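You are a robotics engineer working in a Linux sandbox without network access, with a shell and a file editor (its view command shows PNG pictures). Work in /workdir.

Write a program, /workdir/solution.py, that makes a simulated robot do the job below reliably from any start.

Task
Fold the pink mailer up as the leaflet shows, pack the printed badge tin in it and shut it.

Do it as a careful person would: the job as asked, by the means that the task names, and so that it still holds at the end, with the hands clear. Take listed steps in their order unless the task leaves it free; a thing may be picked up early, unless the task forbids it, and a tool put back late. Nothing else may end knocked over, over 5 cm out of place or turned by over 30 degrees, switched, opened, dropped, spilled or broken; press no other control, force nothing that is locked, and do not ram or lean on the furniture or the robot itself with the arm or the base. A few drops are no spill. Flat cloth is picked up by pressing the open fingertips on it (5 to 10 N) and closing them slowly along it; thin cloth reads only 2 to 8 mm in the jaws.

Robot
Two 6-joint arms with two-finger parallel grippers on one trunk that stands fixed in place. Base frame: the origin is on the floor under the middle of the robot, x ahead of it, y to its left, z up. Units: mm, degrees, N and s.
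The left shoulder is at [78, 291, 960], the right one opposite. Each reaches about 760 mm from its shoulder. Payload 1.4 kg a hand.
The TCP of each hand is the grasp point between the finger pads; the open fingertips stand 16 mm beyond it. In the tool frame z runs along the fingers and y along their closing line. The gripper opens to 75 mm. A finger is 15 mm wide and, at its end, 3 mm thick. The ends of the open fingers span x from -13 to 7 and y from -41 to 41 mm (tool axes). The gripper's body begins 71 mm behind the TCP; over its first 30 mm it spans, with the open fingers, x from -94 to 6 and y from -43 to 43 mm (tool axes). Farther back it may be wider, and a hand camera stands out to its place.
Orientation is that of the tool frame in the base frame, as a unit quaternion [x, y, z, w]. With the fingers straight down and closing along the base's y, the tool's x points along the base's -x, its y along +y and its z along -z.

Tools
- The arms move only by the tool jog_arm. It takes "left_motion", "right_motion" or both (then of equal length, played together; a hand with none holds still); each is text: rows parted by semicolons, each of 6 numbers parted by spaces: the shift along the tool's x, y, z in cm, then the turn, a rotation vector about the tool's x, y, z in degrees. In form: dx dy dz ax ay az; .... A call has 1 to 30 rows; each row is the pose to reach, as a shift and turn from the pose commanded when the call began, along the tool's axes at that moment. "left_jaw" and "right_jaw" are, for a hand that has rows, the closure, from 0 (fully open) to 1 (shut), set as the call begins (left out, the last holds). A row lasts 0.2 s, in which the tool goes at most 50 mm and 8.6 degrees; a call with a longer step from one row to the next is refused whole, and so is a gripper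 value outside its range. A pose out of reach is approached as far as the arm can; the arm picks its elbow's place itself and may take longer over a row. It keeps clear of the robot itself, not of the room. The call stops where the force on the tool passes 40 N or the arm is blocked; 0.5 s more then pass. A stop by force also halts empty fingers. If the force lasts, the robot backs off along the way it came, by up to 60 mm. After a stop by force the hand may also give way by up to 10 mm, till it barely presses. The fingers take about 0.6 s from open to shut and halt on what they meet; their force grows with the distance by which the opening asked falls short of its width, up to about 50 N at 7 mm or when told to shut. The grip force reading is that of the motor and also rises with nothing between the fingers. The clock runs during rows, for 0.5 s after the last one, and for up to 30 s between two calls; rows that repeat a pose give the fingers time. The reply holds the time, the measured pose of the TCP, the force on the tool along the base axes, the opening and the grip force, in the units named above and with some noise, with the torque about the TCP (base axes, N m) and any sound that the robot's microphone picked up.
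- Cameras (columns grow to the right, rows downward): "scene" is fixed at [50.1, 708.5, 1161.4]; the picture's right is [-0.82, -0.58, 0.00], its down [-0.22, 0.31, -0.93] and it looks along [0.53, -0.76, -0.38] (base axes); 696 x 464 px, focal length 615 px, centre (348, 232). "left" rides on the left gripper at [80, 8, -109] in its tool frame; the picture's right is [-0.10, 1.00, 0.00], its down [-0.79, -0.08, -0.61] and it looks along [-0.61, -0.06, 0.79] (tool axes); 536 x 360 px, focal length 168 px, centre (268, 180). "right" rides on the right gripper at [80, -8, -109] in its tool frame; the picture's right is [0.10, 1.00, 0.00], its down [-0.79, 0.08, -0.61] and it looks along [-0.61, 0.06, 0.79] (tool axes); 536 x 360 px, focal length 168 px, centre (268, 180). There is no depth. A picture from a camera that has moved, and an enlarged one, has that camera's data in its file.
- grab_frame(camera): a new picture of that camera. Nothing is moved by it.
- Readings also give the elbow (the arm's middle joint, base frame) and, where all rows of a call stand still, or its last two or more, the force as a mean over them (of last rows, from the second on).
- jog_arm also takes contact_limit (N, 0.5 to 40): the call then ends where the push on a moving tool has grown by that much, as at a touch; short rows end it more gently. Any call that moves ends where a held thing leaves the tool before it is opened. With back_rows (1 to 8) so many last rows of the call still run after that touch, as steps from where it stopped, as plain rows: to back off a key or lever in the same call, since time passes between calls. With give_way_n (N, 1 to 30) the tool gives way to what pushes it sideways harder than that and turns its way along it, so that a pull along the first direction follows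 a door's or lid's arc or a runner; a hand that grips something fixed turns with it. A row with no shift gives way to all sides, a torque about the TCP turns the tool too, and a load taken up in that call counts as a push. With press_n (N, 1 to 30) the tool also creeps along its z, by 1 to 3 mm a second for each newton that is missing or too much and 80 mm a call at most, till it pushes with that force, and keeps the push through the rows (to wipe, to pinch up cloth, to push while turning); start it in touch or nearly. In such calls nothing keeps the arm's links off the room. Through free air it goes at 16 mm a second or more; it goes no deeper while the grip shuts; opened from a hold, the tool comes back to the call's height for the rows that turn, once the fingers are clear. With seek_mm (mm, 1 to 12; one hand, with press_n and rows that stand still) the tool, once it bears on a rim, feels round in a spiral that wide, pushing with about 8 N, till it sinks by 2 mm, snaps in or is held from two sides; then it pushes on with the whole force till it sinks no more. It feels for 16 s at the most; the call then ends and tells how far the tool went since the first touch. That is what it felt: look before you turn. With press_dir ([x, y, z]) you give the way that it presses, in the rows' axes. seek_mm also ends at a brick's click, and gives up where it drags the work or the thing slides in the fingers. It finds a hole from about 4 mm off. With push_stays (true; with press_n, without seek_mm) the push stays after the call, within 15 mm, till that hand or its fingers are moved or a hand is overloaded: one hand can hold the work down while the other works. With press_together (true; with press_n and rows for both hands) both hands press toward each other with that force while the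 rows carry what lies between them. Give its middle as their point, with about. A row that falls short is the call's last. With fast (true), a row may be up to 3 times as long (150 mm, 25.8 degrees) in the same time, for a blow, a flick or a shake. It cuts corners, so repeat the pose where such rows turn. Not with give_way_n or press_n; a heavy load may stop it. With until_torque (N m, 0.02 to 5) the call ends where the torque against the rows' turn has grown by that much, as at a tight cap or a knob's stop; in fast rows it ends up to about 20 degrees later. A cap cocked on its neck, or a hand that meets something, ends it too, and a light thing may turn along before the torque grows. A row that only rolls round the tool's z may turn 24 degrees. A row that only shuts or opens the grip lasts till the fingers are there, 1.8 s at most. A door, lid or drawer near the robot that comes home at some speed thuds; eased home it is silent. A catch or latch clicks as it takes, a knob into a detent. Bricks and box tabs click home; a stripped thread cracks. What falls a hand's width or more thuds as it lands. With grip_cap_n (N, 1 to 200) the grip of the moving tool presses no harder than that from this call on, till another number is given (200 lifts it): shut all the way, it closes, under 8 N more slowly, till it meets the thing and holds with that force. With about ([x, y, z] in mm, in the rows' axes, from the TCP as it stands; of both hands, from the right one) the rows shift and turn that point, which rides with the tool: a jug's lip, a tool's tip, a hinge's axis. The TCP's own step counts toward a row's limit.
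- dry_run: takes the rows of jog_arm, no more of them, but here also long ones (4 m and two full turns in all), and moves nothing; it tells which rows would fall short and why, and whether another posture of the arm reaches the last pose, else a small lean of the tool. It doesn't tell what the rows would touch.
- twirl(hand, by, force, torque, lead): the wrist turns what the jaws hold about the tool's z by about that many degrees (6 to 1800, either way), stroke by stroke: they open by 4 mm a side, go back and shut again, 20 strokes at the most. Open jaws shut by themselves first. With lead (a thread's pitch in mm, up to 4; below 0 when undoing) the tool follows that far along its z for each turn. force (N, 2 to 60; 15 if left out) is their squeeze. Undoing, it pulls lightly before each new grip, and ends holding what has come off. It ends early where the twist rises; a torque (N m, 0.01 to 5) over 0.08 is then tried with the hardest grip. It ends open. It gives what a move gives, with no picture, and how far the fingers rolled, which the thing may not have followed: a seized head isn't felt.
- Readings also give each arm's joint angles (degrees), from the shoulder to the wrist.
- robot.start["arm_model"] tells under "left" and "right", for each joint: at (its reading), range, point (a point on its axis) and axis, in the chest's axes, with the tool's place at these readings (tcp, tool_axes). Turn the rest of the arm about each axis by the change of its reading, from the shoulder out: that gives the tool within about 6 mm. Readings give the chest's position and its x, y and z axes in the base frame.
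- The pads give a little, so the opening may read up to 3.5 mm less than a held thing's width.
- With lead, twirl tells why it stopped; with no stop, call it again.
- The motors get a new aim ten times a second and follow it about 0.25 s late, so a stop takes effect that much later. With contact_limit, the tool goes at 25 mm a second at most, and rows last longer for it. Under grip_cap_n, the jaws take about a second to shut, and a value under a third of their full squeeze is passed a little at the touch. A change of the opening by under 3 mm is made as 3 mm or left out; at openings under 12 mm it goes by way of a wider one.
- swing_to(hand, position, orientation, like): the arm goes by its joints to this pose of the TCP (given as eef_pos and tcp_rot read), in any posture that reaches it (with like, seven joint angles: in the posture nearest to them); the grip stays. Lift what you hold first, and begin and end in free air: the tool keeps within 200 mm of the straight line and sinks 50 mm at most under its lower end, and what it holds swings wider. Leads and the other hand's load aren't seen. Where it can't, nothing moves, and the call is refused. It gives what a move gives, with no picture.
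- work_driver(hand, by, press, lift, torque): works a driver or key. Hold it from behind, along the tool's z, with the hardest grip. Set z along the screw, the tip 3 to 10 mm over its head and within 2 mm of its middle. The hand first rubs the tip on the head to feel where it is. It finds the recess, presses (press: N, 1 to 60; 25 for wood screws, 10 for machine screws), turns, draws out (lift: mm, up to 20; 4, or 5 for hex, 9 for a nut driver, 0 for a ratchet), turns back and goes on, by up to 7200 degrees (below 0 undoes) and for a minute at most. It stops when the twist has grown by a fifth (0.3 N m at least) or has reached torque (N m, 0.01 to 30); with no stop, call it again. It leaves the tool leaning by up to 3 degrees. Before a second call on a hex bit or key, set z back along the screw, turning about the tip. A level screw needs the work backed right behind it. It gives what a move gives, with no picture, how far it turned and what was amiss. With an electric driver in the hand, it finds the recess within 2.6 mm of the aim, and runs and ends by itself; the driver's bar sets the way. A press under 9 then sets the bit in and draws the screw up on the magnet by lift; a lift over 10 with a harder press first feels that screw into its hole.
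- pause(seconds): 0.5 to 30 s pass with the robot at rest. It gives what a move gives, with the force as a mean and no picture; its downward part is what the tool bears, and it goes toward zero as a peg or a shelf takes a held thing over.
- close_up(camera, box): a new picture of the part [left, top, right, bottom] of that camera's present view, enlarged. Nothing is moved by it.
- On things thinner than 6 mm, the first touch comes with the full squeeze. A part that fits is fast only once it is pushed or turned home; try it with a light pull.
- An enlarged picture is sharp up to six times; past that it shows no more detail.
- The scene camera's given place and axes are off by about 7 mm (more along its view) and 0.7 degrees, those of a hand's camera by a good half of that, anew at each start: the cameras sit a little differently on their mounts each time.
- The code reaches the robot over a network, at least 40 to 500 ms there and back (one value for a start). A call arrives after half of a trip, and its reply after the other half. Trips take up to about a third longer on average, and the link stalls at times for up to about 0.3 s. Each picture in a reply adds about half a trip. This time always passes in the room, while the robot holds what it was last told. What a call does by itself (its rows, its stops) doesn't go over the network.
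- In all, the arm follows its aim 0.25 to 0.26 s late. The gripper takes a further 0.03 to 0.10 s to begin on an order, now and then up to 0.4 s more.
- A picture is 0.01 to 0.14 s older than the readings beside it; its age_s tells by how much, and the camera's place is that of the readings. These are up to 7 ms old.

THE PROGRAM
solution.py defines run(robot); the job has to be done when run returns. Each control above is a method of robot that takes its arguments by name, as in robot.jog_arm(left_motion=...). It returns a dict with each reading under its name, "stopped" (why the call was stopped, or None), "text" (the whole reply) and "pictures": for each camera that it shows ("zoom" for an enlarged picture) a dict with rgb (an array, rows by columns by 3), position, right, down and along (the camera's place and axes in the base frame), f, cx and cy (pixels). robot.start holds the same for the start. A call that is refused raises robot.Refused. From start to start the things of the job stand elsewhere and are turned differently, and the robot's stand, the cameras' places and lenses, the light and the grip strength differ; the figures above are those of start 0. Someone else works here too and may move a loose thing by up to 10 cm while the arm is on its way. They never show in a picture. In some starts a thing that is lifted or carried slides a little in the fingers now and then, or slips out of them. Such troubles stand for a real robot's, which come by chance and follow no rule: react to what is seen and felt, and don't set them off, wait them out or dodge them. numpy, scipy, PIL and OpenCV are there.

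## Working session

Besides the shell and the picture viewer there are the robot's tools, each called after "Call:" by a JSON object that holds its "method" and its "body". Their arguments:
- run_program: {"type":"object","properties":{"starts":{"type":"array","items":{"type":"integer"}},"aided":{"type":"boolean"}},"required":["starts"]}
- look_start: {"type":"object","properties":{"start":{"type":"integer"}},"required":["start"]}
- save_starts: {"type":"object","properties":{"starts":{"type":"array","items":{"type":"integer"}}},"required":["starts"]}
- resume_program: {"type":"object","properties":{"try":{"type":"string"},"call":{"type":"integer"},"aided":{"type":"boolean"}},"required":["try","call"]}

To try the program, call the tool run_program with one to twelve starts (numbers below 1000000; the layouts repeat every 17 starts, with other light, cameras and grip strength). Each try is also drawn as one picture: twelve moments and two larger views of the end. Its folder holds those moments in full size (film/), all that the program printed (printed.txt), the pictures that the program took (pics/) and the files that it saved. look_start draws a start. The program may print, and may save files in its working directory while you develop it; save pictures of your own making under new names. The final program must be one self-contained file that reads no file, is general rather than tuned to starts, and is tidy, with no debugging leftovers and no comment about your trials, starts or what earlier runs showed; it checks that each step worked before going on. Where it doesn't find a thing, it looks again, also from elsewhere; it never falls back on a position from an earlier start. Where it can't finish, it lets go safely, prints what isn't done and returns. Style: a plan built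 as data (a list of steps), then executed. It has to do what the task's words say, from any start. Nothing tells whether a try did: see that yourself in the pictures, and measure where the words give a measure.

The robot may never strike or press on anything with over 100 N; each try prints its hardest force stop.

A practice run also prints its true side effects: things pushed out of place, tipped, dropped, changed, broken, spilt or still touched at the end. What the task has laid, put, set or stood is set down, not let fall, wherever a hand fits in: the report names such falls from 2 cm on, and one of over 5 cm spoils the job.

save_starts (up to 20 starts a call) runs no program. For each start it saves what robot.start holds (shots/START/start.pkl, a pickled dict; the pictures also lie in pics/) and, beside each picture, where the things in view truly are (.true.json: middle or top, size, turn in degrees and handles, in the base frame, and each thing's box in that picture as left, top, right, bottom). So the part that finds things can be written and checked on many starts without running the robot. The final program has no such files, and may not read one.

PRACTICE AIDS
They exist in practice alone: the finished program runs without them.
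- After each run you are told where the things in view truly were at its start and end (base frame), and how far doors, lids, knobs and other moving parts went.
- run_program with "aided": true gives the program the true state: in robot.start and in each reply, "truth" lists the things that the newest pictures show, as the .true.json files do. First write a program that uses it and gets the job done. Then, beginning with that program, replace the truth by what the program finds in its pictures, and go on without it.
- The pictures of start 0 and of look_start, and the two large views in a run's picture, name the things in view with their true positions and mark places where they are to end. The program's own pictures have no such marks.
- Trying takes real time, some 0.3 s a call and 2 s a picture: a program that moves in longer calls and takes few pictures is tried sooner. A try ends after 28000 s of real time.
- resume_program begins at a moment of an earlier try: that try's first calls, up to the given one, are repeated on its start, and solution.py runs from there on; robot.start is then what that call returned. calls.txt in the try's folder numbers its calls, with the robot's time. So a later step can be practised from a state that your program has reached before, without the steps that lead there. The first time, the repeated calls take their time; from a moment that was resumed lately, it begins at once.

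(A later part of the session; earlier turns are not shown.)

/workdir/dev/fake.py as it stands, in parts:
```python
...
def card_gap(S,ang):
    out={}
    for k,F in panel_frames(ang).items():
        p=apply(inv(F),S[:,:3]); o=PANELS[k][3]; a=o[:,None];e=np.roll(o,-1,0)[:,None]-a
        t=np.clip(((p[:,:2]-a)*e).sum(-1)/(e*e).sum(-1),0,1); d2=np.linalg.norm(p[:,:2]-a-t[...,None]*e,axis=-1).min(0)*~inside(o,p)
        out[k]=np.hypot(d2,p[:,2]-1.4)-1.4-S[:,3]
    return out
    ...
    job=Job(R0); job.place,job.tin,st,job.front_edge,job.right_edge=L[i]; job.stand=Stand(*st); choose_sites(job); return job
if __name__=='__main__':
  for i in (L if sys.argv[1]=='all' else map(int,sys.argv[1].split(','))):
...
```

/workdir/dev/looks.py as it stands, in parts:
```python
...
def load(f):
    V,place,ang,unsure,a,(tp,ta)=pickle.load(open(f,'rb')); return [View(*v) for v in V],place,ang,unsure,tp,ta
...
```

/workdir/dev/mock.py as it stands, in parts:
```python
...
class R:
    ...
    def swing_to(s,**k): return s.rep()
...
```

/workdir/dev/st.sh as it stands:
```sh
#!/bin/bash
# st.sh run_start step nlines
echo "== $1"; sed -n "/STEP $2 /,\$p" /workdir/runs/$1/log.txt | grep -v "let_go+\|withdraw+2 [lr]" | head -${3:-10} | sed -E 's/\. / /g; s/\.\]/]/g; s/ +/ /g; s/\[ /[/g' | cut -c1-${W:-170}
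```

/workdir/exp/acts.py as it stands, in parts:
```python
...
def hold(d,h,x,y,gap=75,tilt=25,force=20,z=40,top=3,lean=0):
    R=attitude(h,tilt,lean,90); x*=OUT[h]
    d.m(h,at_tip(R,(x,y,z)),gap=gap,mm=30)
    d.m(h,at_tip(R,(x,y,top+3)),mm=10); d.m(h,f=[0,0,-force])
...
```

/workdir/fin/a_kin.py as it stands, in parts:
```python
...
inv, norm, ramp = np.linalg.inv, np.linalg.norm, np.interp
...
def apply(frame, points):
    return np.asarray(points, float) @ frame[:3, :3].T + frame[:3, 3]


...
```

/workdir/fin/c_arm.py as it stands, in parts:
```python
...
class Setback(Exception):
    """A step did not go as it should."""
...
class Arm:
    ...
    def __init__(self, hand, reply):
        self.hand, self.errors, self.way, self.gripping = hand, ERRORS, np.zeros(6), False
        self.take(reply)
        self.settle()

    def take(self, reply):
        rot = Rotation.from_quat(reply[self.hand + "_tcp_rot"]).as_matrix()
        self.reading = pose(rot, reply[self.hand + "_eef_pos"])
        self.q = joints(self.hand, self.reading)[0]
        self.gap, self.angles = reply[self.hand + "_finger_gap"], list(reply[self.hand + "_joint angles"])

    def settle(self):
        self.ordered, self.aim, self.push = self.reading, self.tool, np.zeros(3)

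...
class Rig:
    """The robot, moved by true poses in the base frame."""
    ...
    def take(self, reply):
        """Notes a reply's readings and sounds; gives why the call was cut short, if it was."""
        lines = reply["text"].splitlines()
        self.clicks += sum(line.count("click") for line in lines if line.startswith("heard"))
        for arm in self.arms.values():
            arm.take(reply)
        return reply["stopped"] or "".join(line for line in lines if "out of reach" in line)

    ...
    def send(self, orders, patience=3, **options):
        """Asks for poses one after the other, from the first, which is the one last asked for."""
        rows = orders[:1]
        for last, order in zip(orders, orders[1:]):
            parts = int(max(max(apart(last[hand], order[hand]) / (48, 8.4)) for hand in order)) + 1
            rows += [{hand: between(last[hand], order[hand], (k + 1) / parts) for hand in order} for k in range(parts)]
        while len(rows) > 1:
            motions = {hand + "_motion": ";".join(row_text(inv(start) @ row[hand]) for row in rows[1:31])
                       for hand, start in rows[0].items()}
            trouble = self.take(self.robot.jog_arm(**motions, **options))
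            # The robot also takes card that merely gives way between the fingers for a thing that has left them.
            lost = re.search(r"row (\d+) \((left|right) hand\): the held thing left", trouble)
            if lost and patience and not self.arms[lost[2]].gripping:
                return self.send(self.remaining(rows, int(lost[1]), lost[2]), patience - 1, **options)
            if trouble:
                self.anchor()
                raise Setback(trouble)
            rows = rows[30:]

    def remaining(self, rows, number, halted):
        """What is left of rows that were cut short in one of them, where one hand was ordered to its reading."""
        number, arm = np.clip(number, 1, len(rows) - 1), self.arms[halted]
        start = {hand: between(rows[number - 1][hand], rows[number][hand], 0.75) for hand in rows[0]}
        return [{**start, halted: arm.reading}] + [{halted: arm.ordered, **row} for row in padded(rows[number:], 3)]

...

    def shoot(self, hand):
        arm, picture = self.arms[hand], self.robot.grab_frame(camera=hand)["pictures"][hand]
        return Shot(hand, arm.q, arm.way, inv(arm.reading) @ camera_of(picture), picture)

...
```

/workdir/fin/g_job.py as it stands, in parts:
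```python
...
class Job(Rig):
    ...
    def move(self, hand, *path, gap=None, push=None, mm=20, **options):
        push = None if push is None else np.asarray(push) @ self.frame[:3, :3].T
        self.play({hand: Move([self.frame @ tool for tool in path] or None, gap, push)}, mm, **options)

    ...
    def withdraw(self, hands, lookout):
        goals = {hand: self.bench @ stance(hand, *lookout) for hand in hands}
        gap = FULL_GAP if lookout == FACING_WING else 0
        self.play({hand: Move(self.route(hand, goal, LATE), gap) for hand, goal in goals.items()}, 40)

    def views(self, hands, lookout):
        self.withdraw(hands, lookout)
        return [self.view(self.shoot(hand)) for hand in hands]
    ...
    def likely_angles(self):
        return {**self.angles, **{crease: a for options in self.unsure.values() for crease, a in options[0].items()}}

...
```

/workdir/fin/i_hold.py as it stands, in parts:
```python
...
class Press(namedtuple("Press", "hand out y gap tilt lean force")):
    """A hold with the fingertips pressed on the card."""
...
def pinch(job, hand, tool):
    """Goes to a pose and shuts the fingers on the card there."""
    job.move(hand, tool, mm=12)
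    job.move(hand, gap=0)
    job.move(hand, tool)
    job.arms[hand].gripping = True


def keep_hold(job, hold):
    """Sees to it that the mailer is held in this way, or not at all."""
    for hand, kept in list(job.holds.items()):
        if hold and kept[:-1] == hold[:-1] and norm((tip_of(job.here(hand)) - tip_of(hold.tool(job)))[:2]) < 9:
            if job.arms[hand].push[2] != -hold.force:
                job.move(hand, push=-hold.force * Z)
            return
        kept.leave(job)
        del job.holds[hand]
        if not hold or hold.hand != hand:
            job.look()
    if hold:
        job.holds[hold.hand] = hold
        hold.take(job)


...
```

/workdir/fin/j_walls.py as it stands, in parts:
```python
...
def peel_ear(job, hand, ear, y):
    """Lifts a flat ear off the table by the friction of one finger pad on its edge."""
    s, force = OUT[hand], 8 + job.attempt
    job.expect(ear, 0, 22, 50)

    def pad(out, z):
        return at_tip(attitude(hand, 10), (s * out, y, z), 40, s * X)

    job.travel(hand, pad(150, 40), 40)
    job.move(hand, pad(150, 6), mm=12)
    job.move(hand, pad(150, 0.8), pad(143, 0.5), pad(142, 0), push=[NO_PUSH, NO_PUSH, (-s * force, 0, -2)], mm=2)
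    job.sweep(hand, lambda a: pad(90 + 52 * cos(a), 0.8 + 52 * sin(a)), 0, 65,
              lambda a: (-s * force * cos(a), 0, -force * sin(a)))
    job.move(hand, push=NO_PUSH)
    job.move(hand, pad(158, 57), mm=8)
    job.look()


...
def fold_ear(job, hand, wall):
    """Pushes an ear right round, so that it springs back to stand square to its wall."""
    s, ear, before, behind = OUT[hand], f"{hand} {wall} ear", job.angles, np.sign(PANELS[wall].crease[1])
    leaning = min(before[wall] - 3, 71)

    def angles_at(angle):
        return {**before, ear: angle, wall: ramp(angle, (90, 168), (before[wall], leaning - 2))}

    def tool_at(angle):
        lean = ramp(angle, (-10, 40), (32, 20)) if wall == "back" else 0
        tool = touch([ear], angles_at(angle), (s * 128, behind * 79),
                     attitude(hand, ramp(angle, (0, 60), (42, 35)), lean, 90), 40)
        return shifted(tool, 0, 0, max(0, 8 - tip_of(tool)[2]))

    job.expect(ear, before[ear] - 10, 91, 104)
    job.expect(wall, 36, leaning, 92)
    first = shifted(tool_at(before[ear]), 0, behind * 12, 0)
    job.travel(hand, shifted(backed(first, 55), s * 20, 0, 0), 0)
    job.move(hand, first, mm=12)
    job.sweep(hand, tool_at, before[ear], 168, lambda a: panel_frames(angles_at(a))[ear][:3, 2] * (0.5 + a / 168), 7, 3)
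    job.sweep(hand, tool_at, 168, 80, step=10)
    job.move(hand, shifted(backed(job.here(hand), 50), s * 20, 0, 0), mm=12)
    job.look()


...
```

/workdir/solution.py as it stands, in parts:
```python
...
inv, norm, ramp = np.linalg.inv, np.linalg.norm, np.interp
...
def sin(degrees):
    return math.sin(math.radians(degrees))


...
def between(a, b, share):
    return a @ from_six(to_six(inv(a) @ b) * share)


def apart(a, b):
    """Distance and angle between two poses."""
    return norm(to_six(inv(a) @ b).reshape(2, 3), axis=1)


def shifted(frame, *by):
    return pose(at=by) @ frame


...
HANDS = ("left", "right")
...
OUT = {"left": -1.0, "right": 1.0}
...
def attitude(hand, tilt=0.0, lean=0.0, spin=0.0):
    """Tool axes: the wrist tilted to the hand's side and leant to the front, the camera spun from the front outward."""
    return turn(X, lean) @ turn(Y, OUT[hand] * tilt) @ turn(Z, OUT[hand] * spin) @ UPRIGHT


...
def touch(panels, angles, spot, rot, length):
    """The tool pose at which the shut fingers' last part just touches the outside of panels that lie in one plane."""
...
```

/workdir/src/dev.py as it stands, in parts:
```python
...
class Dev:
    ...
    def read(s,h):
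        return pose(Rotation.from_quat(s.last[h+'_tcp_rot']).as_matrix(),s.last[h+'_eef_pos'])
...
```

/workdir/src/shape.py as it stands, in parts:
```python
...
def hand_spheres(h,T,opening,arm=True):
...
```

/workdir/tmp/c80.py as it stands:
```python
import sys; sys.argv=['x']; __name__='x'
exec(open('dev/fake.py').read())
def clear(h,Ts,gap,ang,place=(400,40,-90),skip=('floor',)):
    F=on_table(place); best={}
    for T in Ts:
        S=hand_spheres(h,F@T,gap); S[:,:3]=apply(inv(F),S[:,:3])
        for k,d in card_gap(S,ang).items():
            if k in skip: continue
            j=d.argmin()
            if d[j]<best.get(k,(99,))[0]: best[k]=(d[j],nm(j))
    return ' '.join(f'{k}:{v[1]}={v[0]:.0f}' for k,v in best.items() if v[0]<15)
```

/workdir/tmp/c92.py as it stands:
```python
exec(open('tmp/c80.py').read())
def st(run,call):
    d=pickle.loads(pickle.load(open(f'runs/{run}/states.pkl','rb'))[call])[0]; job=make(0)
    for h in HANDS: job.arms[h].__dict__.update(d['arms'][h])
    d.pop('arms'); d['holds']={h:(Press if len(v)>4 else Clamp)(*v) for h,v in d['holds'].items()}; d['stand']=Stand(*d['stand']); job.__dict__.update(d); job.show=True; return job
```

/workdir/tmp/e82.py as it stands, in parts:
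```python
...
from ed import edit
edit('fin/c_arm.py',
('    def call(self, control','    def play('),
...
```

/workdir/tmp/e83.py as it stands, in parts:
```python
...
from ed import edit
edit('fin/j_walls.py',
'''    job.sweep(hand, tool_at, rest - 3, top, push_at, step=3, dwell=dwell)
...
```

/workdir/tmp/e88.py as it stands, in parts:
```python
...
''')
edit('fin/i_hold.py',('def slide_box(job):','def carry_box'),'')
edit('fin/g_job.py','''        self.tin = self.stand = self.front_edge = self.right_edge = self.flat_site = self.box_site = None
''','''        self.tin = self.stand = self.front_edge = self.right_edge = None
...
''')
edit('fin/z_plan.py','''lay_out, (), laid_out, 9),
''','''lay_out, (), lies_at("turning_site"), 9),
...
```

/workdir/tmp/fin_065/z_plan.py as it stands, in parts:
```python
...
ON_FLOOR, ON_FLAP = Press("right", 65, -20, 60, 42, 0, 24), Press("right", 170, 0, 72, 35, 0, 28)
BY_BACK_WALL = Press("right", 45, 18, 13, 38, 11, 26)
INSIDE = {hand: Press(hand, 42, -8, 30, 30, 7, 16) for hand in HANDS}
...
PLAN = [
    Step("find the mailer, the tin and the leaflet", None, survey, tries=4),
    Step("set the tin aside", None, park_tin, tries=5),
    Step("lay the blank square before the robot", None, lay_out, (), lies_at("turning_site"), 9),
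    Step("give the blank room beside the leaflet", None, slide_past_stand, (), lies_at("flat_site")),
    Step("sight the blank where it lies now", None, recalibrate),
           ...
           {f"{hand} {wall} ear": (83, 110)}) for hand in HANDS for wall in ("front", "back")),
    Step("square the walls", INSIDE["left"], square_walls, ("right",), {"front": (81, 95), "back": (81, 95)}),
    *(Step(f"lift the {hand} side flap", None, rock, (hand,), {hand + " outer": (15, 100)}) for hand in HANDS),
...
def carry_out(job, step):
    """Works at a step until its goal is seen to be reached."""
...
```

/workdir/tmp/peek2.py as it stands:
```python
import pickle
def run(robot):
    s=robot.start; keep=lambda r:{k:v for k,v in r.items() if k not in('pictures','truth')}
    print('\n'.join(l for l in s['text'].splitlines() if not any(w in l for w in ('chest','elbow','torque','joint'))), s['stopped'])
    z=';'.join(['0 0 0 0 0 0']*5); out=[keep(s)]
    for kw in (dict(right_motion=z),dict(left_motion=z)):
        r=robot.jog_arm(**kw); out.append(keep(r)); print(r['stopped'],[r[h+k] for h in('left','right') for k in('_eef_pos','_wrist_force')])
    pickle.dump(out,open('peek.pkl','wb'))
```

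```bash
cd /workdir && sed -i 's/^for p in .*/for p in [(135,46,24,10),(135,46,28,10),(135,44,28,10),(135,42,28,10),(134,46,26,11),(136,45,26,11),(134,45,30,11)]:/' tmp/c105.py && echo "trial(70,-14,135,45,26,11,show=True); trial(70,-14,128,42,32,12,show=True)" >> tmp/c105.py && OMP_NUM_THREADS=1 python3 tmp/c105.py | tr -d . | tr -s ' '; cat dev/mock.py | cut -c1-200; W=200 dev/st.sh 066_start38 5 40
```

```text
(135, 46, 24, 10) [ 9 7 22] [ 9 6 24] [ 7 7 28] [ 8 8 35] [15 8 47] [128 107 11]
(135, 46, 28, 10) [ 8 9 21] [10 6 22] [ 9 6 27] [11 7 35] [16 9 47] [127 111 9]
(135, 44, 28, 10) [ 5 9 26] [ 8 6 27] [ 6 6 31] [ 7 8 40] [15 8 50] [127 111 9]
(135, 42, 28, 10) [ 3 8 31] [ 4 6 31] [ 4 6 36] [ 4 8 45] [13 8 53] [126 113 8]
(134, 46, 26, 11) [ 6 9 22] [ 7 7 23] [ 6 7 27] [ 8 8 35] [14 9 47] [126 111 9]
(136, 45, 26, 11) [ 8 9 24] [ 8 7 26] [ 7 8 30] [ 8 9 38] [15 9 49] [128 110 10]
(134, 45, 30, 11) [ 3 10 23] [ 6 6 23] [ 6 7 28] [ 9 8 37] [15 9 48] [125 116 8]
 -14 [127 99 10] [16 -1 26]
 -7 [132 93 12] [22 -1 28]
 0 [135 86 15] [28 0 31]
 7 [136 79 17] [31 -0 36]
 14 [136 74 19] [33 1 41]
 21 [136 68 21] [35 1 46]
 28 [135 63 23] [37 1 51]
 35 [132 57 25] [39 -1 57]
 42 [130 52 27] [41 -0 61]
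 49 [127 47 29] [43 -0 66]
 56 [124 43 30] [45 0 71]
 63 [119 38 32] [46 0 74]
 -14 [116 114 8] [ 1 -0 30]
 -7 [123 106 8] [11 -0 30]
 0 [128 95 11] [19 -0 34]
 7 [131 88 14] [23 1 39]
 14 [133 79 17] [28 0 44]
 21 [134 72 20] [32 -0 50]
 28 [134 66 22] [35 1 54]
 35 [132 59 24] [38 1 59]
 42 [130 52 27] [40 -1 64]
 49 [128 48 29] [43 -0 67]
 56 [124 43 30] [45 0 71]
 63 [119 38 32] [46 0 74]
"""runs solution.py against an ideal robot with the low-level vision stubbed"""
import os,sys,pickle
src=open('/workdir/solution.py').read(); L=pickle.load(open('/workdir/dev/layouts.pkl','rb')); S=pickle.load(open('/workdir/shots/0/start.pkl','rb'))
import json; TR=json.load(open('/workdir/shots/0/pics/000_scene.true.json'))['things']
os.makedirs('/tmp/mock',exist_ok=True); os.chdir('/tmp/mock'); os.system('rm -f /tmp/mock/*')
a,_,b=src.partition('\nLAST='); exec(compile(a,'solution','exec'))
P0,T0,ST,EX,EY=L[int(sys.argv[1]) if len(sys.argv)>1 else 0]; J=[]
_ji=Job.__init__
def ji(s,r): _ji(s,r); J.append(s)
Job.__init__=ji
def vinit(s,p,c,b): s.camera=c
View.__init__=vinit
find_blank=lambda v:P0 if J[0].place is None else J[0].place; sight_blank=lambda s,v,p:Sighting(s,None,None); fit_errors=lambda r,p:({h:ERRORS for h in HANDS},p,.5)
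find_stand=lambda *a:Stand(*ST); find_tin=lambda *a,**k:T0 if J[0].tin is None else J[0].tin; find_table_edge=lambda v,a,*r:(EX,EY)[a]; fit_mailer=lambda v,p,a,*r,**k:(np.array(p,float),dict(a),1.)
class R:
    start=S
    class Refused(Exception): pass
    T={h:pose(Rotation.from_quat(S[h+'_tcp_rot']).as_matrix(),S[h+'_eef_pos']) for h in HANDS}; G={h:75 for h in HANDS}; t=0; n=0
    def rep(s,**k):
        s.n+=1; r={'text':'','stopped':None,'t':s.t,**k}
        for h in HANDS: r.update({h+'_eef_pos':s.T[h][:3,3],h+'_tcp_rot':Rotation.from_matrix(s.T[h][:3,:3]).as_quat(),h+'_finger_gap':s.G[h],h+'_joint angles':[0]*7,h+'_wrist_force':[0,0,0]})
        return r
    def jog_arm(s,**k):
        if len(sys.argv)>2 and s.n%23==0 and not any(a.gripping for a in J[0].arms.values()):
            for h in HANDS:
                if h+'_motion' in k: P=[np.eye(4)]+[from_six(np.array(r.split(),float)*[10,10,10,1,1,1]) for r in k[h+'_motion'].split(';')]; i=1+s.n%(len(P)-1); s.T[h]=s.T[h]@between(P[i-1],P[i],.75)
            print('x',end=''); return s.rep(stopped=f'stopped in row {i} ({HANDS[s.n%2]} hand): the held thing left the tool; the')
        for h in HANDS:
            if h+'_jaw' in k: g=75*(1-k[h+'_jaw']); assert 0<=k[h+'_jaw']<=1; s.G[h]=54 if abs(g-50)<.1 else max(g,2)
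            if h+'_motion' in k: rows=k[h+'_motion'].split(';'); s.T[h]=s.T[h]@from_six(np.array(rows[-1].split(),float)*[10,10,10,1,1,1])
        s.t+=.2*len(rows)+.8; return s.rep(text='heard: click, click' if k.get('grip_cap_n',200)<20 else '')
    def swing_to(s,**k): return s.rep()
    pause=swing_to
    def grab_frame(s,camera): return s.rep(pictures={camera:S['pictures'][camera]},truth=TR)
    def close_up(s,**k): return s.rep(pictures={'zoom':S['pictures']['scene']},truth=TR)
if b: exec(compile('LAST='+b,'wrap','exec')); _d=pickle.dump; pickle.dump=lambda o,f:pickle.dumps(o)
r=R(); run(r); print([apart(r.T[h],J[0].arms[h].ordered) for h in HANDS]); print('mock ok t=%.0f calls=%d'%(r.t,r.n))
if b: os.system("grep -E 'CRASH|SETBACK|GAVE' log.txt | head -5 | cut -c1-700")
== 066_start38
[151] STEP 5 lift the back wall t=339
[158] peel_ear+11 l aim [-92 79 51] err [3 2 -17] push [3 -0 -7] gap 40.0
[159] peel_ear+13 l aim [-92 79 51] err [-4 -4 -13] push [0 0 0] gap 40.0
[164] look[(0.91)] [285 -98 -82] err [-0 0 -0] lbe=12
[169] peel_ear+11 l aim [-92 79 51] err [2 2 -18] push [4 0 -8] gap 40.0
[170] peel_ear+13 l aim [-92 79 51] err [-6 -5 -15] push [0 0 0] gap 40.0
[175] look[(0.93)] [285 -99 -82] err [0 -0 -0] lbe=33
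[187] look[(0.91)] [285 -98 -83] err [-0 -0 -0] back=27
[188] STEP 6 raise the back wall t=436
[193] SETBACK push_back_wall+18 stopped in row 25 (right hand): the force on the tool passed its limit at 40 N (the readings are from after the stop); the commanded pose is now the measured one
[209] look[(0.91)] [242 -127 -78] err [-1 -0 -0] 
[224] look[(0.91)] [243 -127 -78] err [0 -1 -0] back=47
[225] STEP 7 crease the back wall t=531
[235] REFUSED swing_to it found no way there; nothing moved
[235] SETBACK push_back_wall+18 left hand out of reach, approached as far as the arm can: row 26 (row 26: the arm would meet the robot's body; short by 7.0 mm and 2.0 degrees)
[254] look[(0.3), (0.81)] [207 -177 -68] err [-2 -1 -0] back=56 lfe=22 lbe=22(30) lo=-2 lt=5(1)
[255] take+1 r aim [170 0 83] err [-3 -20 2] push [0 0 0] gap 72.0
[256] take+2 r aim [170 0 6] err [-1 -18 9] push [0 0 0] gap 71.6
[257] take+3 r aim [170 0 6] err [2 -17 5] push [0 0 -28] gap 71.2
[261] SETBACK push_back_wall+17 left hand out of reach, approached as far as the arm can: row 4 (row 4: the arm would meet the robot's body; short by 5.0 mm and 0.0 degrees)
[280] look[(0.79), (0.79)] [206 -177 -68] err [-3 -1 -0] lfe=42 lbe=26(30)
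[281] take+1 r aim [170 -0 83] err [-4 -18 1] push [0 0 0] gap 71.6
[282] take+2 r aim [170 -0 6] err [-2 -19 9] push [0 0 0] gap 71.6
[283] take+3 r aim [170 -0 6] err [0 -18 5] push [0 0 -28] gap 70.8
[287] SETBACK push_back_wall+17 left hand out of reach, approached as far as the arm can: row 4 (row 4: the arm would meet the robot's body; short by 4.0 mm and 0.0 degrees)
[306] look[(0.79), (0.8)] [206 -177 -68] err [-3 -1 -0] lfe=49 lbe=24(30)
[307] take+1 r aim [170 0 83] err [-3 -17 2] push [0 0 0] gap 72.0
[308] take+2 r aim [170 0 6] err [-2 -18 9] push [0 0 0] gap 71.6
[309] take+3 r aim [170 0 6] err [-0 -17 5] push [0 0 -28] gap 71.2
[313] SETBACK push_back_wall+17 left hand out of reach, approached as far as the arm can: row 4 (row 4: the arm would meet the robot's body; short by 4.0 mm and 0.0 degrees)
[332] look[(0.79), (0.8)] [206 -178 -68] err [-3 -1 -0] lfe=54 lbe=26(30)
[332] SETBACK withdraw+3 left hand out of reach, approached as far as the arm can: row 4 (row 4: the arm would meet the robot's body; short by 4.0 mm and 0.0 degrees)
[332] GAVE UP left hand out of reach, approached as far as the arm can: row 4 (row 4: the arm would meet the robot's body; short by 4.0 mm and 0.0 degrees)
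```

```bash
cd /workdir && for d in runs/06[2568]_start*; do echo -n "${d#runs/}: "; awk '/STEP 5 /{f=1} /STEP 6 /{f=0} f&&/look/' $d/log.txt | grep -oE " (lbe|back)=[-0-9()]*|look" | tr -d '\n' | sed 's/look/|/g'; echo -n "   F "; awk '/STEP 9 /{f=1} /STEP 10 /{f=0} f&&/look/' $d/log.txt | grep -oE " (lfe|front)=[-0-9()]*|look" | tr -d '\n' | sed 's/look/|/g'; echo; done
```

```text
062_start0: | lbe=21| back=26 lbe=26   F | lfe=24| front=19 lfe=31
062_start10: | lbe=20| back=27 lbe=27   F | lfe=25| front=20 lfe=32
062_start12: | lbe=20| back=27 lbe=27   F | lfe=6| lfe=33| front=20
062_start13: | lbe=20| back=27 lbe=26   F | lfe=22| front=20 lfe=32
062_start16: | lbe=8| lbe=34| back=26   F | lfe=24| front=19 lfe=31
062_start4: | lbe=14| back=26 lbe=27   F | lfe=24| front=19 lfe=32
062_start5: | lbe=20| back=27 lbe=26   F | lfe=22| front=20 lfe=32
062_start7: | lbe=20| back=27 lbe=26   F | lfe=22| front=20 lfe=31
065_start18: | lbe=19| back=27 lbe=26   F | lfe=23| front=19 lfe=31
065_start19: | lbe=20| back=27 lbe=26   F | lfe=22| front=19 lfe=31
065_start20: | lbe=23| back=28 lbe=26   F | lfe=22| front=20 lfe=32
065_start21: | lbe=13| back=27 lbe=26   F | lfe=23| front=20 lfe=31
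065_start23: | lbe=19| back=27 lbe=26   F | lfe=25| front=19 lfe=32
065_start24: | lbe=15| back=26 lbe=26   F | lfe=22| front=20 lfe=31
065_start25: | lbe=23| back=27 lbe=26   F | lfe=8| lfe=34| front=19
065_start26: | lbe=7| lbe=37| back=27   F | lfe=12| lfe=36| front=20
065_start28: | lbe=4| lbe=34| back=26   F | lfe=6| lfe=34| front=20
065_start31: | lbe=19| back=27 lbe=26   F | lfe=23| front=20 lfe=32
065_start32: | lbe=18| back=27 lbe=26   F | lfe=23| front=20 lfe=31
065_start33: | lbe=21| back=27 lbe=26   F | lfe=23| front=20 lfe=32
066_start19: | lbe=21| back=27 lbe=26   F | lfe=25| front=19 lfe=32
066_start34: | lbe=19| back=27 lbe=26   F | lfe=22| front=19 lfe=31
066_start36: | lbe=20| back=27 lbe=26   F | lfe=22| front=19 lfe=31
066_start38: | lbe=12| lbe=33| back=27   F 
066_start39: | lbe=20| back=27 lbe=27   F | lfe=23| front=20 lfe=32
066_start40: | lbe=20| back=27 lbe=26   F | lfe=23| front=20 lfe=32
066_start44: | lbe=21| back=27 lbe=27   F | lfe=24| front=20 lfe=32
066_start45: | lbe=3| lbe=34| back=27   F | lfe=11| lfe=35| front=20
066_start46: | lbe=19| back=27 lbe=26   F | lfe=22| front=20 lfe=31
066_start47: | lbe=20| back=27 lbe=26   F | lfe=23| front=19 lfe=32
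066_start49: | lbe=21| back=27 lbe=26   F | lfe=24| front=20 lfe=32
066_start50: | lbe=21| back=27 lbe=26   F | lfe=22| front=19 lfe=31
068_start51: | lbe=21| back=27 lbe=26   F | lfe=24| front=20 lfe=31
068_start54: | lbe=21| back=26 lbe=27   F | lfe=24| front=19 lfe=32
068_start65: | lbe=19| back=27 lbe=26   F | lfe=22| front=20 lfe=31
```

```bash
cd /workdir && cp -r fin tmp/fin_067 && cp tmp/peek2.py solution.py
```

```text
(no output)
```

Call:
{"method": "resume_program", "body": {"try": "067_start51", "call": 454}}

```text
start 51: the program ran to its end; ended at 1188 s after 2 calls; force stops 0; side effects: shop mailer front is still touched; shop mailer lid is still touched; shop mailer left dust is still touched; shop mailer flap is still touched; picture: runs/071_start51/film.png
truly, at the start (base frame, mm): pink mailer middle [453.0, 84.0, 741.0], turned -43.0 degrees; printed badge tin middle [498.0, -179.0, 752.0], turned 51.0 degrees; pink mailer inside top [455.0, 87.0, 743.0], turned -43.0 degrees; pink mailer left front ear middle [313.0, 102.0, 741.0], turned to -0.0 degrees (shut 90.0, open 0.0); pink mailer left outer wall middle [365.0, 166.0, 741.0], turned to -0.0 degrees (shut 90.0, open 0.0); pink mailer left wall top middle [343.0, 186.0, 741.0], turned to 0.0 degrees (shut 90.0, open 0.0); pink mailer left inner wall middle [321.0, 206.0, 741.0], turned to 0.0 degrees (shut 90.0, open 0.0); pink mailer right front ear middle [481.0, -54.0, 741.0], turned to -0.0 degrees (shut 90.0, open 0.0); pink mailer front wall middle [396.0, 23.0, 741.0], turned to 0.0 degrees (shut 90.0, open 0.0); pink mailer left back ear middle [424.0, 222.0, 741.0], turned to 0.0 degrees (shut 90.0, open 0.0); pink mailer back wall middle [509.0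, 145.0, 741.0], turned to -0.0 degrees (shut 90.0, open 0.0); pink mailer right outer wall middle [541.0, 2.0, 741.0], turned to -0.0 degrees (shut 90.0, open 0.0); pink mailer right wall top middle [563.0, -18.0, 741.0], turned to 0.0 degrees (shut 90.0, open 0.0); pink mailer right inner wall middle [584.0, -38.0, 741.0], turned to 0.0 degrees (shut 90.0, open 0.0); pink mailer left lid wing middle [491.0, 274.0, 741.0], turned to 0.0 degrees (shut 90.0, open 0.0); pink mailer lid middle [564.0, 205.0, 741.0], turned to -0.0 degrees (shut 90.0, open 0.0)
truly, at the end (base frame, mm): pink mailer middle [388.0, 39.0, 741.0], turned -86.0 degrees; printed badge tin middle [388.0, 39.0, 755.0], turned 94.0 degrees; pink mailer inside top [391.0, 39.0, 743.0], turned -86.0 degrees; pink mailer left lid wing middle [436.0, 106.0, 851.0], turned to 165.0 degrees (shut 90.0, open 0.0); pink mailer right front ear middle [363.0, -53.0, 767.0], turned to 89.5 degrees (shut 90.0, open 0.0); pink mailer lid middle [446.0, 43.0, 849.0], turned to -0.6 degrees (shut 90.0, open 0.0); pink mailer front wall middle [331.0, 34.0, 768.0], turned to 89.7 degrees (shut 90.0, open 0.0); pink mailer right inner wall middle [394.0, -47.0, 768.0], turned to 89.3 degrees (shut 90.0, open 0.0); pink mailer right wall top middle [394.0, -51.0, 795.0], turned to 89.9 degrees (shut 90.0, open 0.0); pink mailer right outer wall middle [395.0, -54.0, 768.0], turned to 89.5 degrees (shut 90.0, open 0.0); pink mailer tuck flap middle [449.0, 43.0, 927.0], turned to -4.0 degrees (shut 90.0, open 0.0); pink mailer right back ear middle [426.0, -49.0, 767.0], turned to 89.5 degrees (shut 90.0, open 0.0); pink mailer left wall top middle [381.0, 129.0, 795.0], turned to 90.0 degrees (shut 90.0, open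 0.0); pink mailer back wall middle [444.0, 43.0, 768.0], turned to 89.3 degrees (shut 90.0, open 0.0); pink mailer left back ear middle [413.0, 131.0, 767.0], turned to 89.5 degrees (shut 90.0, open 0.0); pink mailer left inner wall middle [381.0, 125.0, 768.0], turned to 89.3 degrees (shut 90.0, open 0.0)
truly, parts that move: pink mailer left front ear turns from 90 (shut) to 0 (open) degrees: -0 at the start, -55.3 to 171.8 on the way, 89.5 at the end; pink mailer left outer wall turns from 90 (shut) to 0 (open) degrees: -0 at the start, -9.8 to 90.5 on the way, 89.5 at the end; pink mailer left wall top turns from 90 (shut) to 0 (open) degrees: 0 at the start, 0 to 98.7 on the way, 90 at the end; pink mailer left inner wall turns from 90 (shut) to 0 (open) degrees: 0 at the start, 0 to 108.3 on the way, 89.3 at the end; pink mailer right front ear turns from 90 (shut) to 0 (open) degrees: -0 at the start, -55.2 to 172 on the way, 89.5 at the end; pink mailer front wall turns from 90 (shut) to 0 (open) degrees: 0 at the start, 0 to 154.2 on the way, 89.7 at the end; pink mailer left back ear turns from 90 (shut) to 0 (open) degrees: 0 at the start, -29.9 to 172 on the way, 89.5 at the end; pink mailer back wall turns from 90 (shut) to 0 (open) degrees: -0 at the start, -0 to 148.3 on the way, 89.3 at the end
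t: 1183.3
left_eef_pos: [438.3, 86.5, 867.7]
left_tcp_rot: [0.593, 0.657, -0.321, 0.337]
left_wrist_force: [1.1, -0.7, 0.1]
left_mean force: [-5.38, 0.82, 1.38]
left_finger_gap: 14.4
left_finger_force: 0.6
right_eef_pos: [334.3, -19.7, 782.3]
right_tcp_rot: [0.679, -0.632, -0.282, -0.243]
right_wrist_force: [0.0, 0.4, 0.2]
right_mean force: [-0.41, -1.71, 15.1]
right_finger_gap: 2.6
right_finger_force: 49.6
stopped in row 3 (left hand): the held thing left the tool; the commanded pose is now the measured one stopped in row 3 (left hand): the held thing left the tool; the commanded pose is now the measured one
None [[438.2, 86.6, 867.5], [0.3, 0.6, -0.4], [334.6, -20.0, 782.2], [0.4, -0.7, 1.1]]
None [[438.1, 86.6, 867.4], [0.1, -0.6, -1.1], [334.6, -20.0, 782.2], [-1.0, 0.5, -0.1]]
```

```bash
cd /workdir && cp tmp/final_067.py solution.py && cat dev/ed.py && cat > tmp/e100.py <<'E'
import sys; sys.path.insert(0,'dev')
from ed import edit
def sub(f,*pairs):
    s=open(f).read()
    for a,b in zip(pairs[::2],pairs[1::2]):
        if isinstance(a,tuple):
            i=s.index(a[0]); j=s.index(a[1],i); s=s[:i]+b+s[j:]
        else:
            assert s.count(a)==1,(f,a,s.count(a)); s=s.replace(a,b)
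    open(f,'w').write(s)
if __name__=='__main__':
  sub('fin/c_arm.py',
'''        self.take(reply)
        self.settle()
''','''        self.take(reply)
        self.settle(self.reading)
''',
'''    def settle(self):
        self.ordered, self.aim, self.push = self.reading, self.tool, np.zeros(3)''',
'''    def settle(self, ordered):
        self.ordered, self.aim, self.push = ordered, self.tool, np.zeros(3)''',
'''                return self.send(self.remaining(rows, int(lost[1]), lost[2]), patience - 1, **options)
''','''                options.pop("grip_cap_n", None)
                return self.send(self.resumed(rows[int(lost[1]):] or rows[-1:]), patience - 1, **options)
''',
('    def remaining(','    def shoot('),
'''    def rebase(self):
        """Orders both hands to where they are, so that they stop pushing; gives the poses that rows then count from."""
        poses = {}
        for hand, arm in self.arms.items():
            poses[hand] = arm.reading
            with contextlib.suppress(self.robot.Refused):
                self.take(self.robot.swing_to(hand=hand, position=arm.reading[:3, 3].tolist(), like=arm.angles,
                                              orientation=Rotation.from_matrix(arm.reading[:3, :3]).as_quat().tolist()))
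        return poses

    def resumed(self, rows):
        """Leads both hands gently from where a stop has left them back to their work, and on through these rows."""
        start, ends = self.rebase(), {hand: arm.ordered for hand, arm in self.arms.items()}
        rows = [{**ends, **row} for row in rows]
        return [{hand: between(start[hand], rows[0][hand], k / 6) for hand in HANDS} for k in range(6)] + rows

    def anchor(self):
        """Drops what both hands were aiming at, so that they go on from where they are."""
        for hand, ordered in self.rebase().items():
            self.arms[hand].settle(ordered)

''')
  sub('fin/g_job.py',
'''for hand, goal in goals.items()}, 40)
''','''for hand, goal in goals.items()}, 40)
        if any((apart(goal, self.arms[hand].tool) > (10, 4)).any() for hand, goal in goals.items()):
            self.anchor()
''')
  sub('fin/i_hold.py',
'''    job.move(hand, tool)
    job.arms[hand].gripping = True''','''    job.move(hand, tool)
    if job.arms[hand].gap < 1:
        raise Setback("the card is not in the fingers")
    job.arms[hand].gripping = True''',
'if job.arms[hand].push[2] != -hold.force:','if abs(job.arms[hand].push[2] + hold.force) > 0.5:')
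  sub('fin/j_walls.py',
'''    s, force = OUT[hand], 8 + job.attempt
''','''    s, force, top = OUT[hand], 8 + job.attempt, 52 if job.attempt else 65
''',
'0.8 + 52 * sin(a)), 0, 65,','0.8 + 52 * sin(a)), 0, top,',
'''    leaning = min(before[wall] - 3, 71)
''','''    leaning = min(before[wall] - 3, 71)
    out, tilt, leans = (135, 46, (28, 20)) if wall == "back" else (128, 42, (0, 0))
''',
('        lean = ramp(angle, (-10, 40), (32, 20))','        return shifted(tool, 0, 0, max(0, 8'),
'''        tool = touch([ear], angles_at(angle), (s * ramp(angle, (0, 40), (out, 128)), behind * 79),
                     attitude(hand, ramp(angle, (0, 60), (tilt, 35)), ramp(angle, (-10, 40), leans), 90), 40)
''','0, behind * 12, 0)','0, behind * 11, 0)')
  sub('fin/z_plan.py','Press("right", 45, 18, 13, 38, 11, 26)','Press("right", 45, 27, 13, 38, 13, 26)',
'{"front": (81, 95), "back": (81, 95)}','{"front": (78, 95), "back": (78, 95)}')
E
python3 tmp/e100.py; dev/f.sh 0,4,7 9 16; python3 dev/mk.py && python3 dev/mock.py 2 inject | tail -3
```

```text
def edit(p,*pairs):
    p=p if '/' in p else '/workdir/fin/'+p; s=open(p).read()
    for a,b in zip(pairs[::2],pairs[1::2]):
        if isinstance(a,tuple): a=s[s.index(a[0]):s.index(a[1],s.index(a[0])) if a[1] else None]
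        assert s.count(a)==1,(p,a,s.count(a)); s=s.replace(a,b)
    open(p,'w').write(s)
== 0 [367 40 -87] [502 -181 51]
 flatten_ear+13 l 17 trunk=-6hub | 
 flatten_ear+14 l 4 trunk=-3hub | 
== 4 [285 -120 -87] [357 -169 -4]
 flatten_ear+13 l 17 trunk=-10hub | 
 flatten_ear+14 l 5 trunk=-8hub | 
 flatten_ear+22 l 6 trunk=-2hub | 
== 7 [345 40 -87] [435 -211 -63]
 flatten_ear+13 l 17 trunk=-10hub | 
 flatten_ear+14 l 5 trunk=-8hub | 
 flatten_ear+22 l 6 trunk=-2hub | 
xxxxxxxxxxxxxxx[array([0., 0.]), array([0., 0.])]
mock ok t=1276 calls=650
```

```bash
cd /workdir; grep -c "def resumed" fin/c_arm.py; cat > tmp/c106.py <<'E'
exec(open('tmp/c92.py').read())
import collections
W=collections.OrderedDict()
def audit(job,moves,mm=20,**kw):
    fr=sys._getframe(1); sw=False
    while fr.f_code.co_name in ('move','travel','lift','sweep','<lambda>','pinch'): sw|=fr.f_code.co_name=='sweep'; fr=fr.f_back
    job.clicks+=1; job.after|=sw
    ang=job.likely_angles() if job.after else job.angles
    for h,m in moves.items():
        arm=job.arms[h]
        if m.gap is not None: arm.gap=max(2.6,m.gap if m.gap!=50 else 54)
        for T in m.path or []:
            k=int(max(apart(arm.aim,T)/(10,8)))+1
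            for j in range(0 if sw else k):
                S=hand_spheres(h,between(arm.aim,T,(j+1)/k),arm.gap); S[:,:3]=apply(inv(job.frame),S[:,:3])
                for p,d in card_gap(S,ang).items():
                    if d.min()<4 and p!='floor':
                        w=W.setdefault((job.n,f'{fr.f_code.co_name}+{fr.f_lineno-fr.f_code.co_firstlineno}'),{}); key=''.join(x[0] for x in p.split())*(' ' in p) or p
                        w[key]=min(w.get(key,(99,)),(d.min(),nm(d.argmin())))
            arm.aim=T
Rig.play=audit
for run in ('068_start51','068_start54','068_start65','066_start40'):
    S=pickle.load(open(f'runs/{run}/states.pkl','rb'))
    for call in S:
        n=pickle.loads(S[call])[1]
        if 5<=n<35:
            job=st(run,call); job.n=n; job.after=False
            try: carry_out(job,PLAN[n])
            except Setback as e: print(run,n,e)
last=None
for (n,w),v in W.items():
    print(f'\nS{n}' if n!=last else ' |',w.split('_')[-1],' '.join(f'{k}:{x[1][0]}{x[0]:.0f}' for k,x in v.items()),end=''); last=n
E
OMP_NUM_THREADS=1 python3 tmp/c106.py | sort -V | cut -c1-330
```

```text
1

S5 take+2 front:t3 | ear+10 lbe:t-2 | wall+12 lbe:t3 lw:f-3
S7 leave+1 front:t3 | take+2 ri:t-0
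S8 leave+1 ri:t-1 | drag+9 lo:t-0 ro:t-0 | drag+10 lo:t-0 lw:r-10 ro:t-0 rt:t2 | drag+13 lo:t-0 ro:t-0
S9 ear+10 lfe:t-2 | wall+12 lfe:f-3
S10 wall+15 front:f-2 | wall+18 front:f2
S11 ear+15 lfe:f-4 | ear+19 lfe:f-4 | ear+20 lfe:f-4
S12 wall+15 front:f-2
S17 walls+15 front:f2 | walls+21 rw:f2
S18 rock+10 front:t-0
S19 rock+10 front:f-0
S20 flap+19 ri:f4
S20 side+6 rfe:t2 rbe:t3 rt:f3 ri:t2 | side+11 rfe:f-4 rbe:t-2 ro:f-3 rt:f-4 ri:f-4 | side+11 rfe:t3 ro:t-2 rt:t-2 ri:t-1 | side+12 rfe:t3 ro:t-2 rt:t-2 ri:t-1 | side+13 rfe:t3 ro:t-2 rt:t-2 ri:t-1
S21 side+6 lfe:t3 lt:f3 li:t2 | side+11 lfe:f-3 lbe:t-2 lo:f-3 lt:f-4 li:f-4 | side+11 lfe:t3 lo:t-2 lt:t-2 li:t-1 | side+12 lfe:t3 lo:t-2 lt:t-2 li:t-1 | side+13 lfe:t3 lo:t-2 lt:t-2 li:t-1
S22 box+2 lid:f3 tuck:f3
S23 take+2 front:f-0 | box+6 front:f-4
S24 wing+8 lw:f-0
S25 wing+13 lw:t4 | wing+17 tuck:f-6 lw:f-7 lid:f1 | wing+18 lid:f-2 tuck:f-8 lw:f-8 | wing+19 tuck:f-1 | wing+20 tuck:f-1
S26 take+2 front:f-0 | box+6 front:f-4
S27 wing+8 rw:f-0
S28 wing+13 rw:t4 | wing+17 rw:f-7 lid:f3 tuck:f-6 | wing+18 lid:f-0 tuck:f-8 rw:f-8 | wing+19 rw:f3 tuck:f-1
S28 wing+20 tuck:f-1
S29 tuck+11 tuck:f-4
S30 tuck+21 tuck:f-2
S31 box+6 front:f-4 lt:f-4 li:f-4 lfe:f-4 lo:f-4
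S32 lid+15 lid:t-1 tuck:t-1
S33 lid+21 back:f0 lid:f0 | lid+24 tuck:t-2 lid:t0 | squeeze+1 lid:t0 | lid+33 front:t-2 lid:t-1 tuck:t1 | lid+7 lid:t-0
   drag (-132.0, -25) (132.0, -25) [365.  36. -83.] [400.  40. -90.]
   drag (-132.0, -25) (132.0, -25) [374.  39. -84.] [407.  40. -90.]
   drag (-132.0, -25) (132.0, -25) [374.  46. -89.] [407.  40. -90.]
   drag (-132.0, -25) (132.0, -25) [375.  40. -83.] [408.  40. -90.]
```

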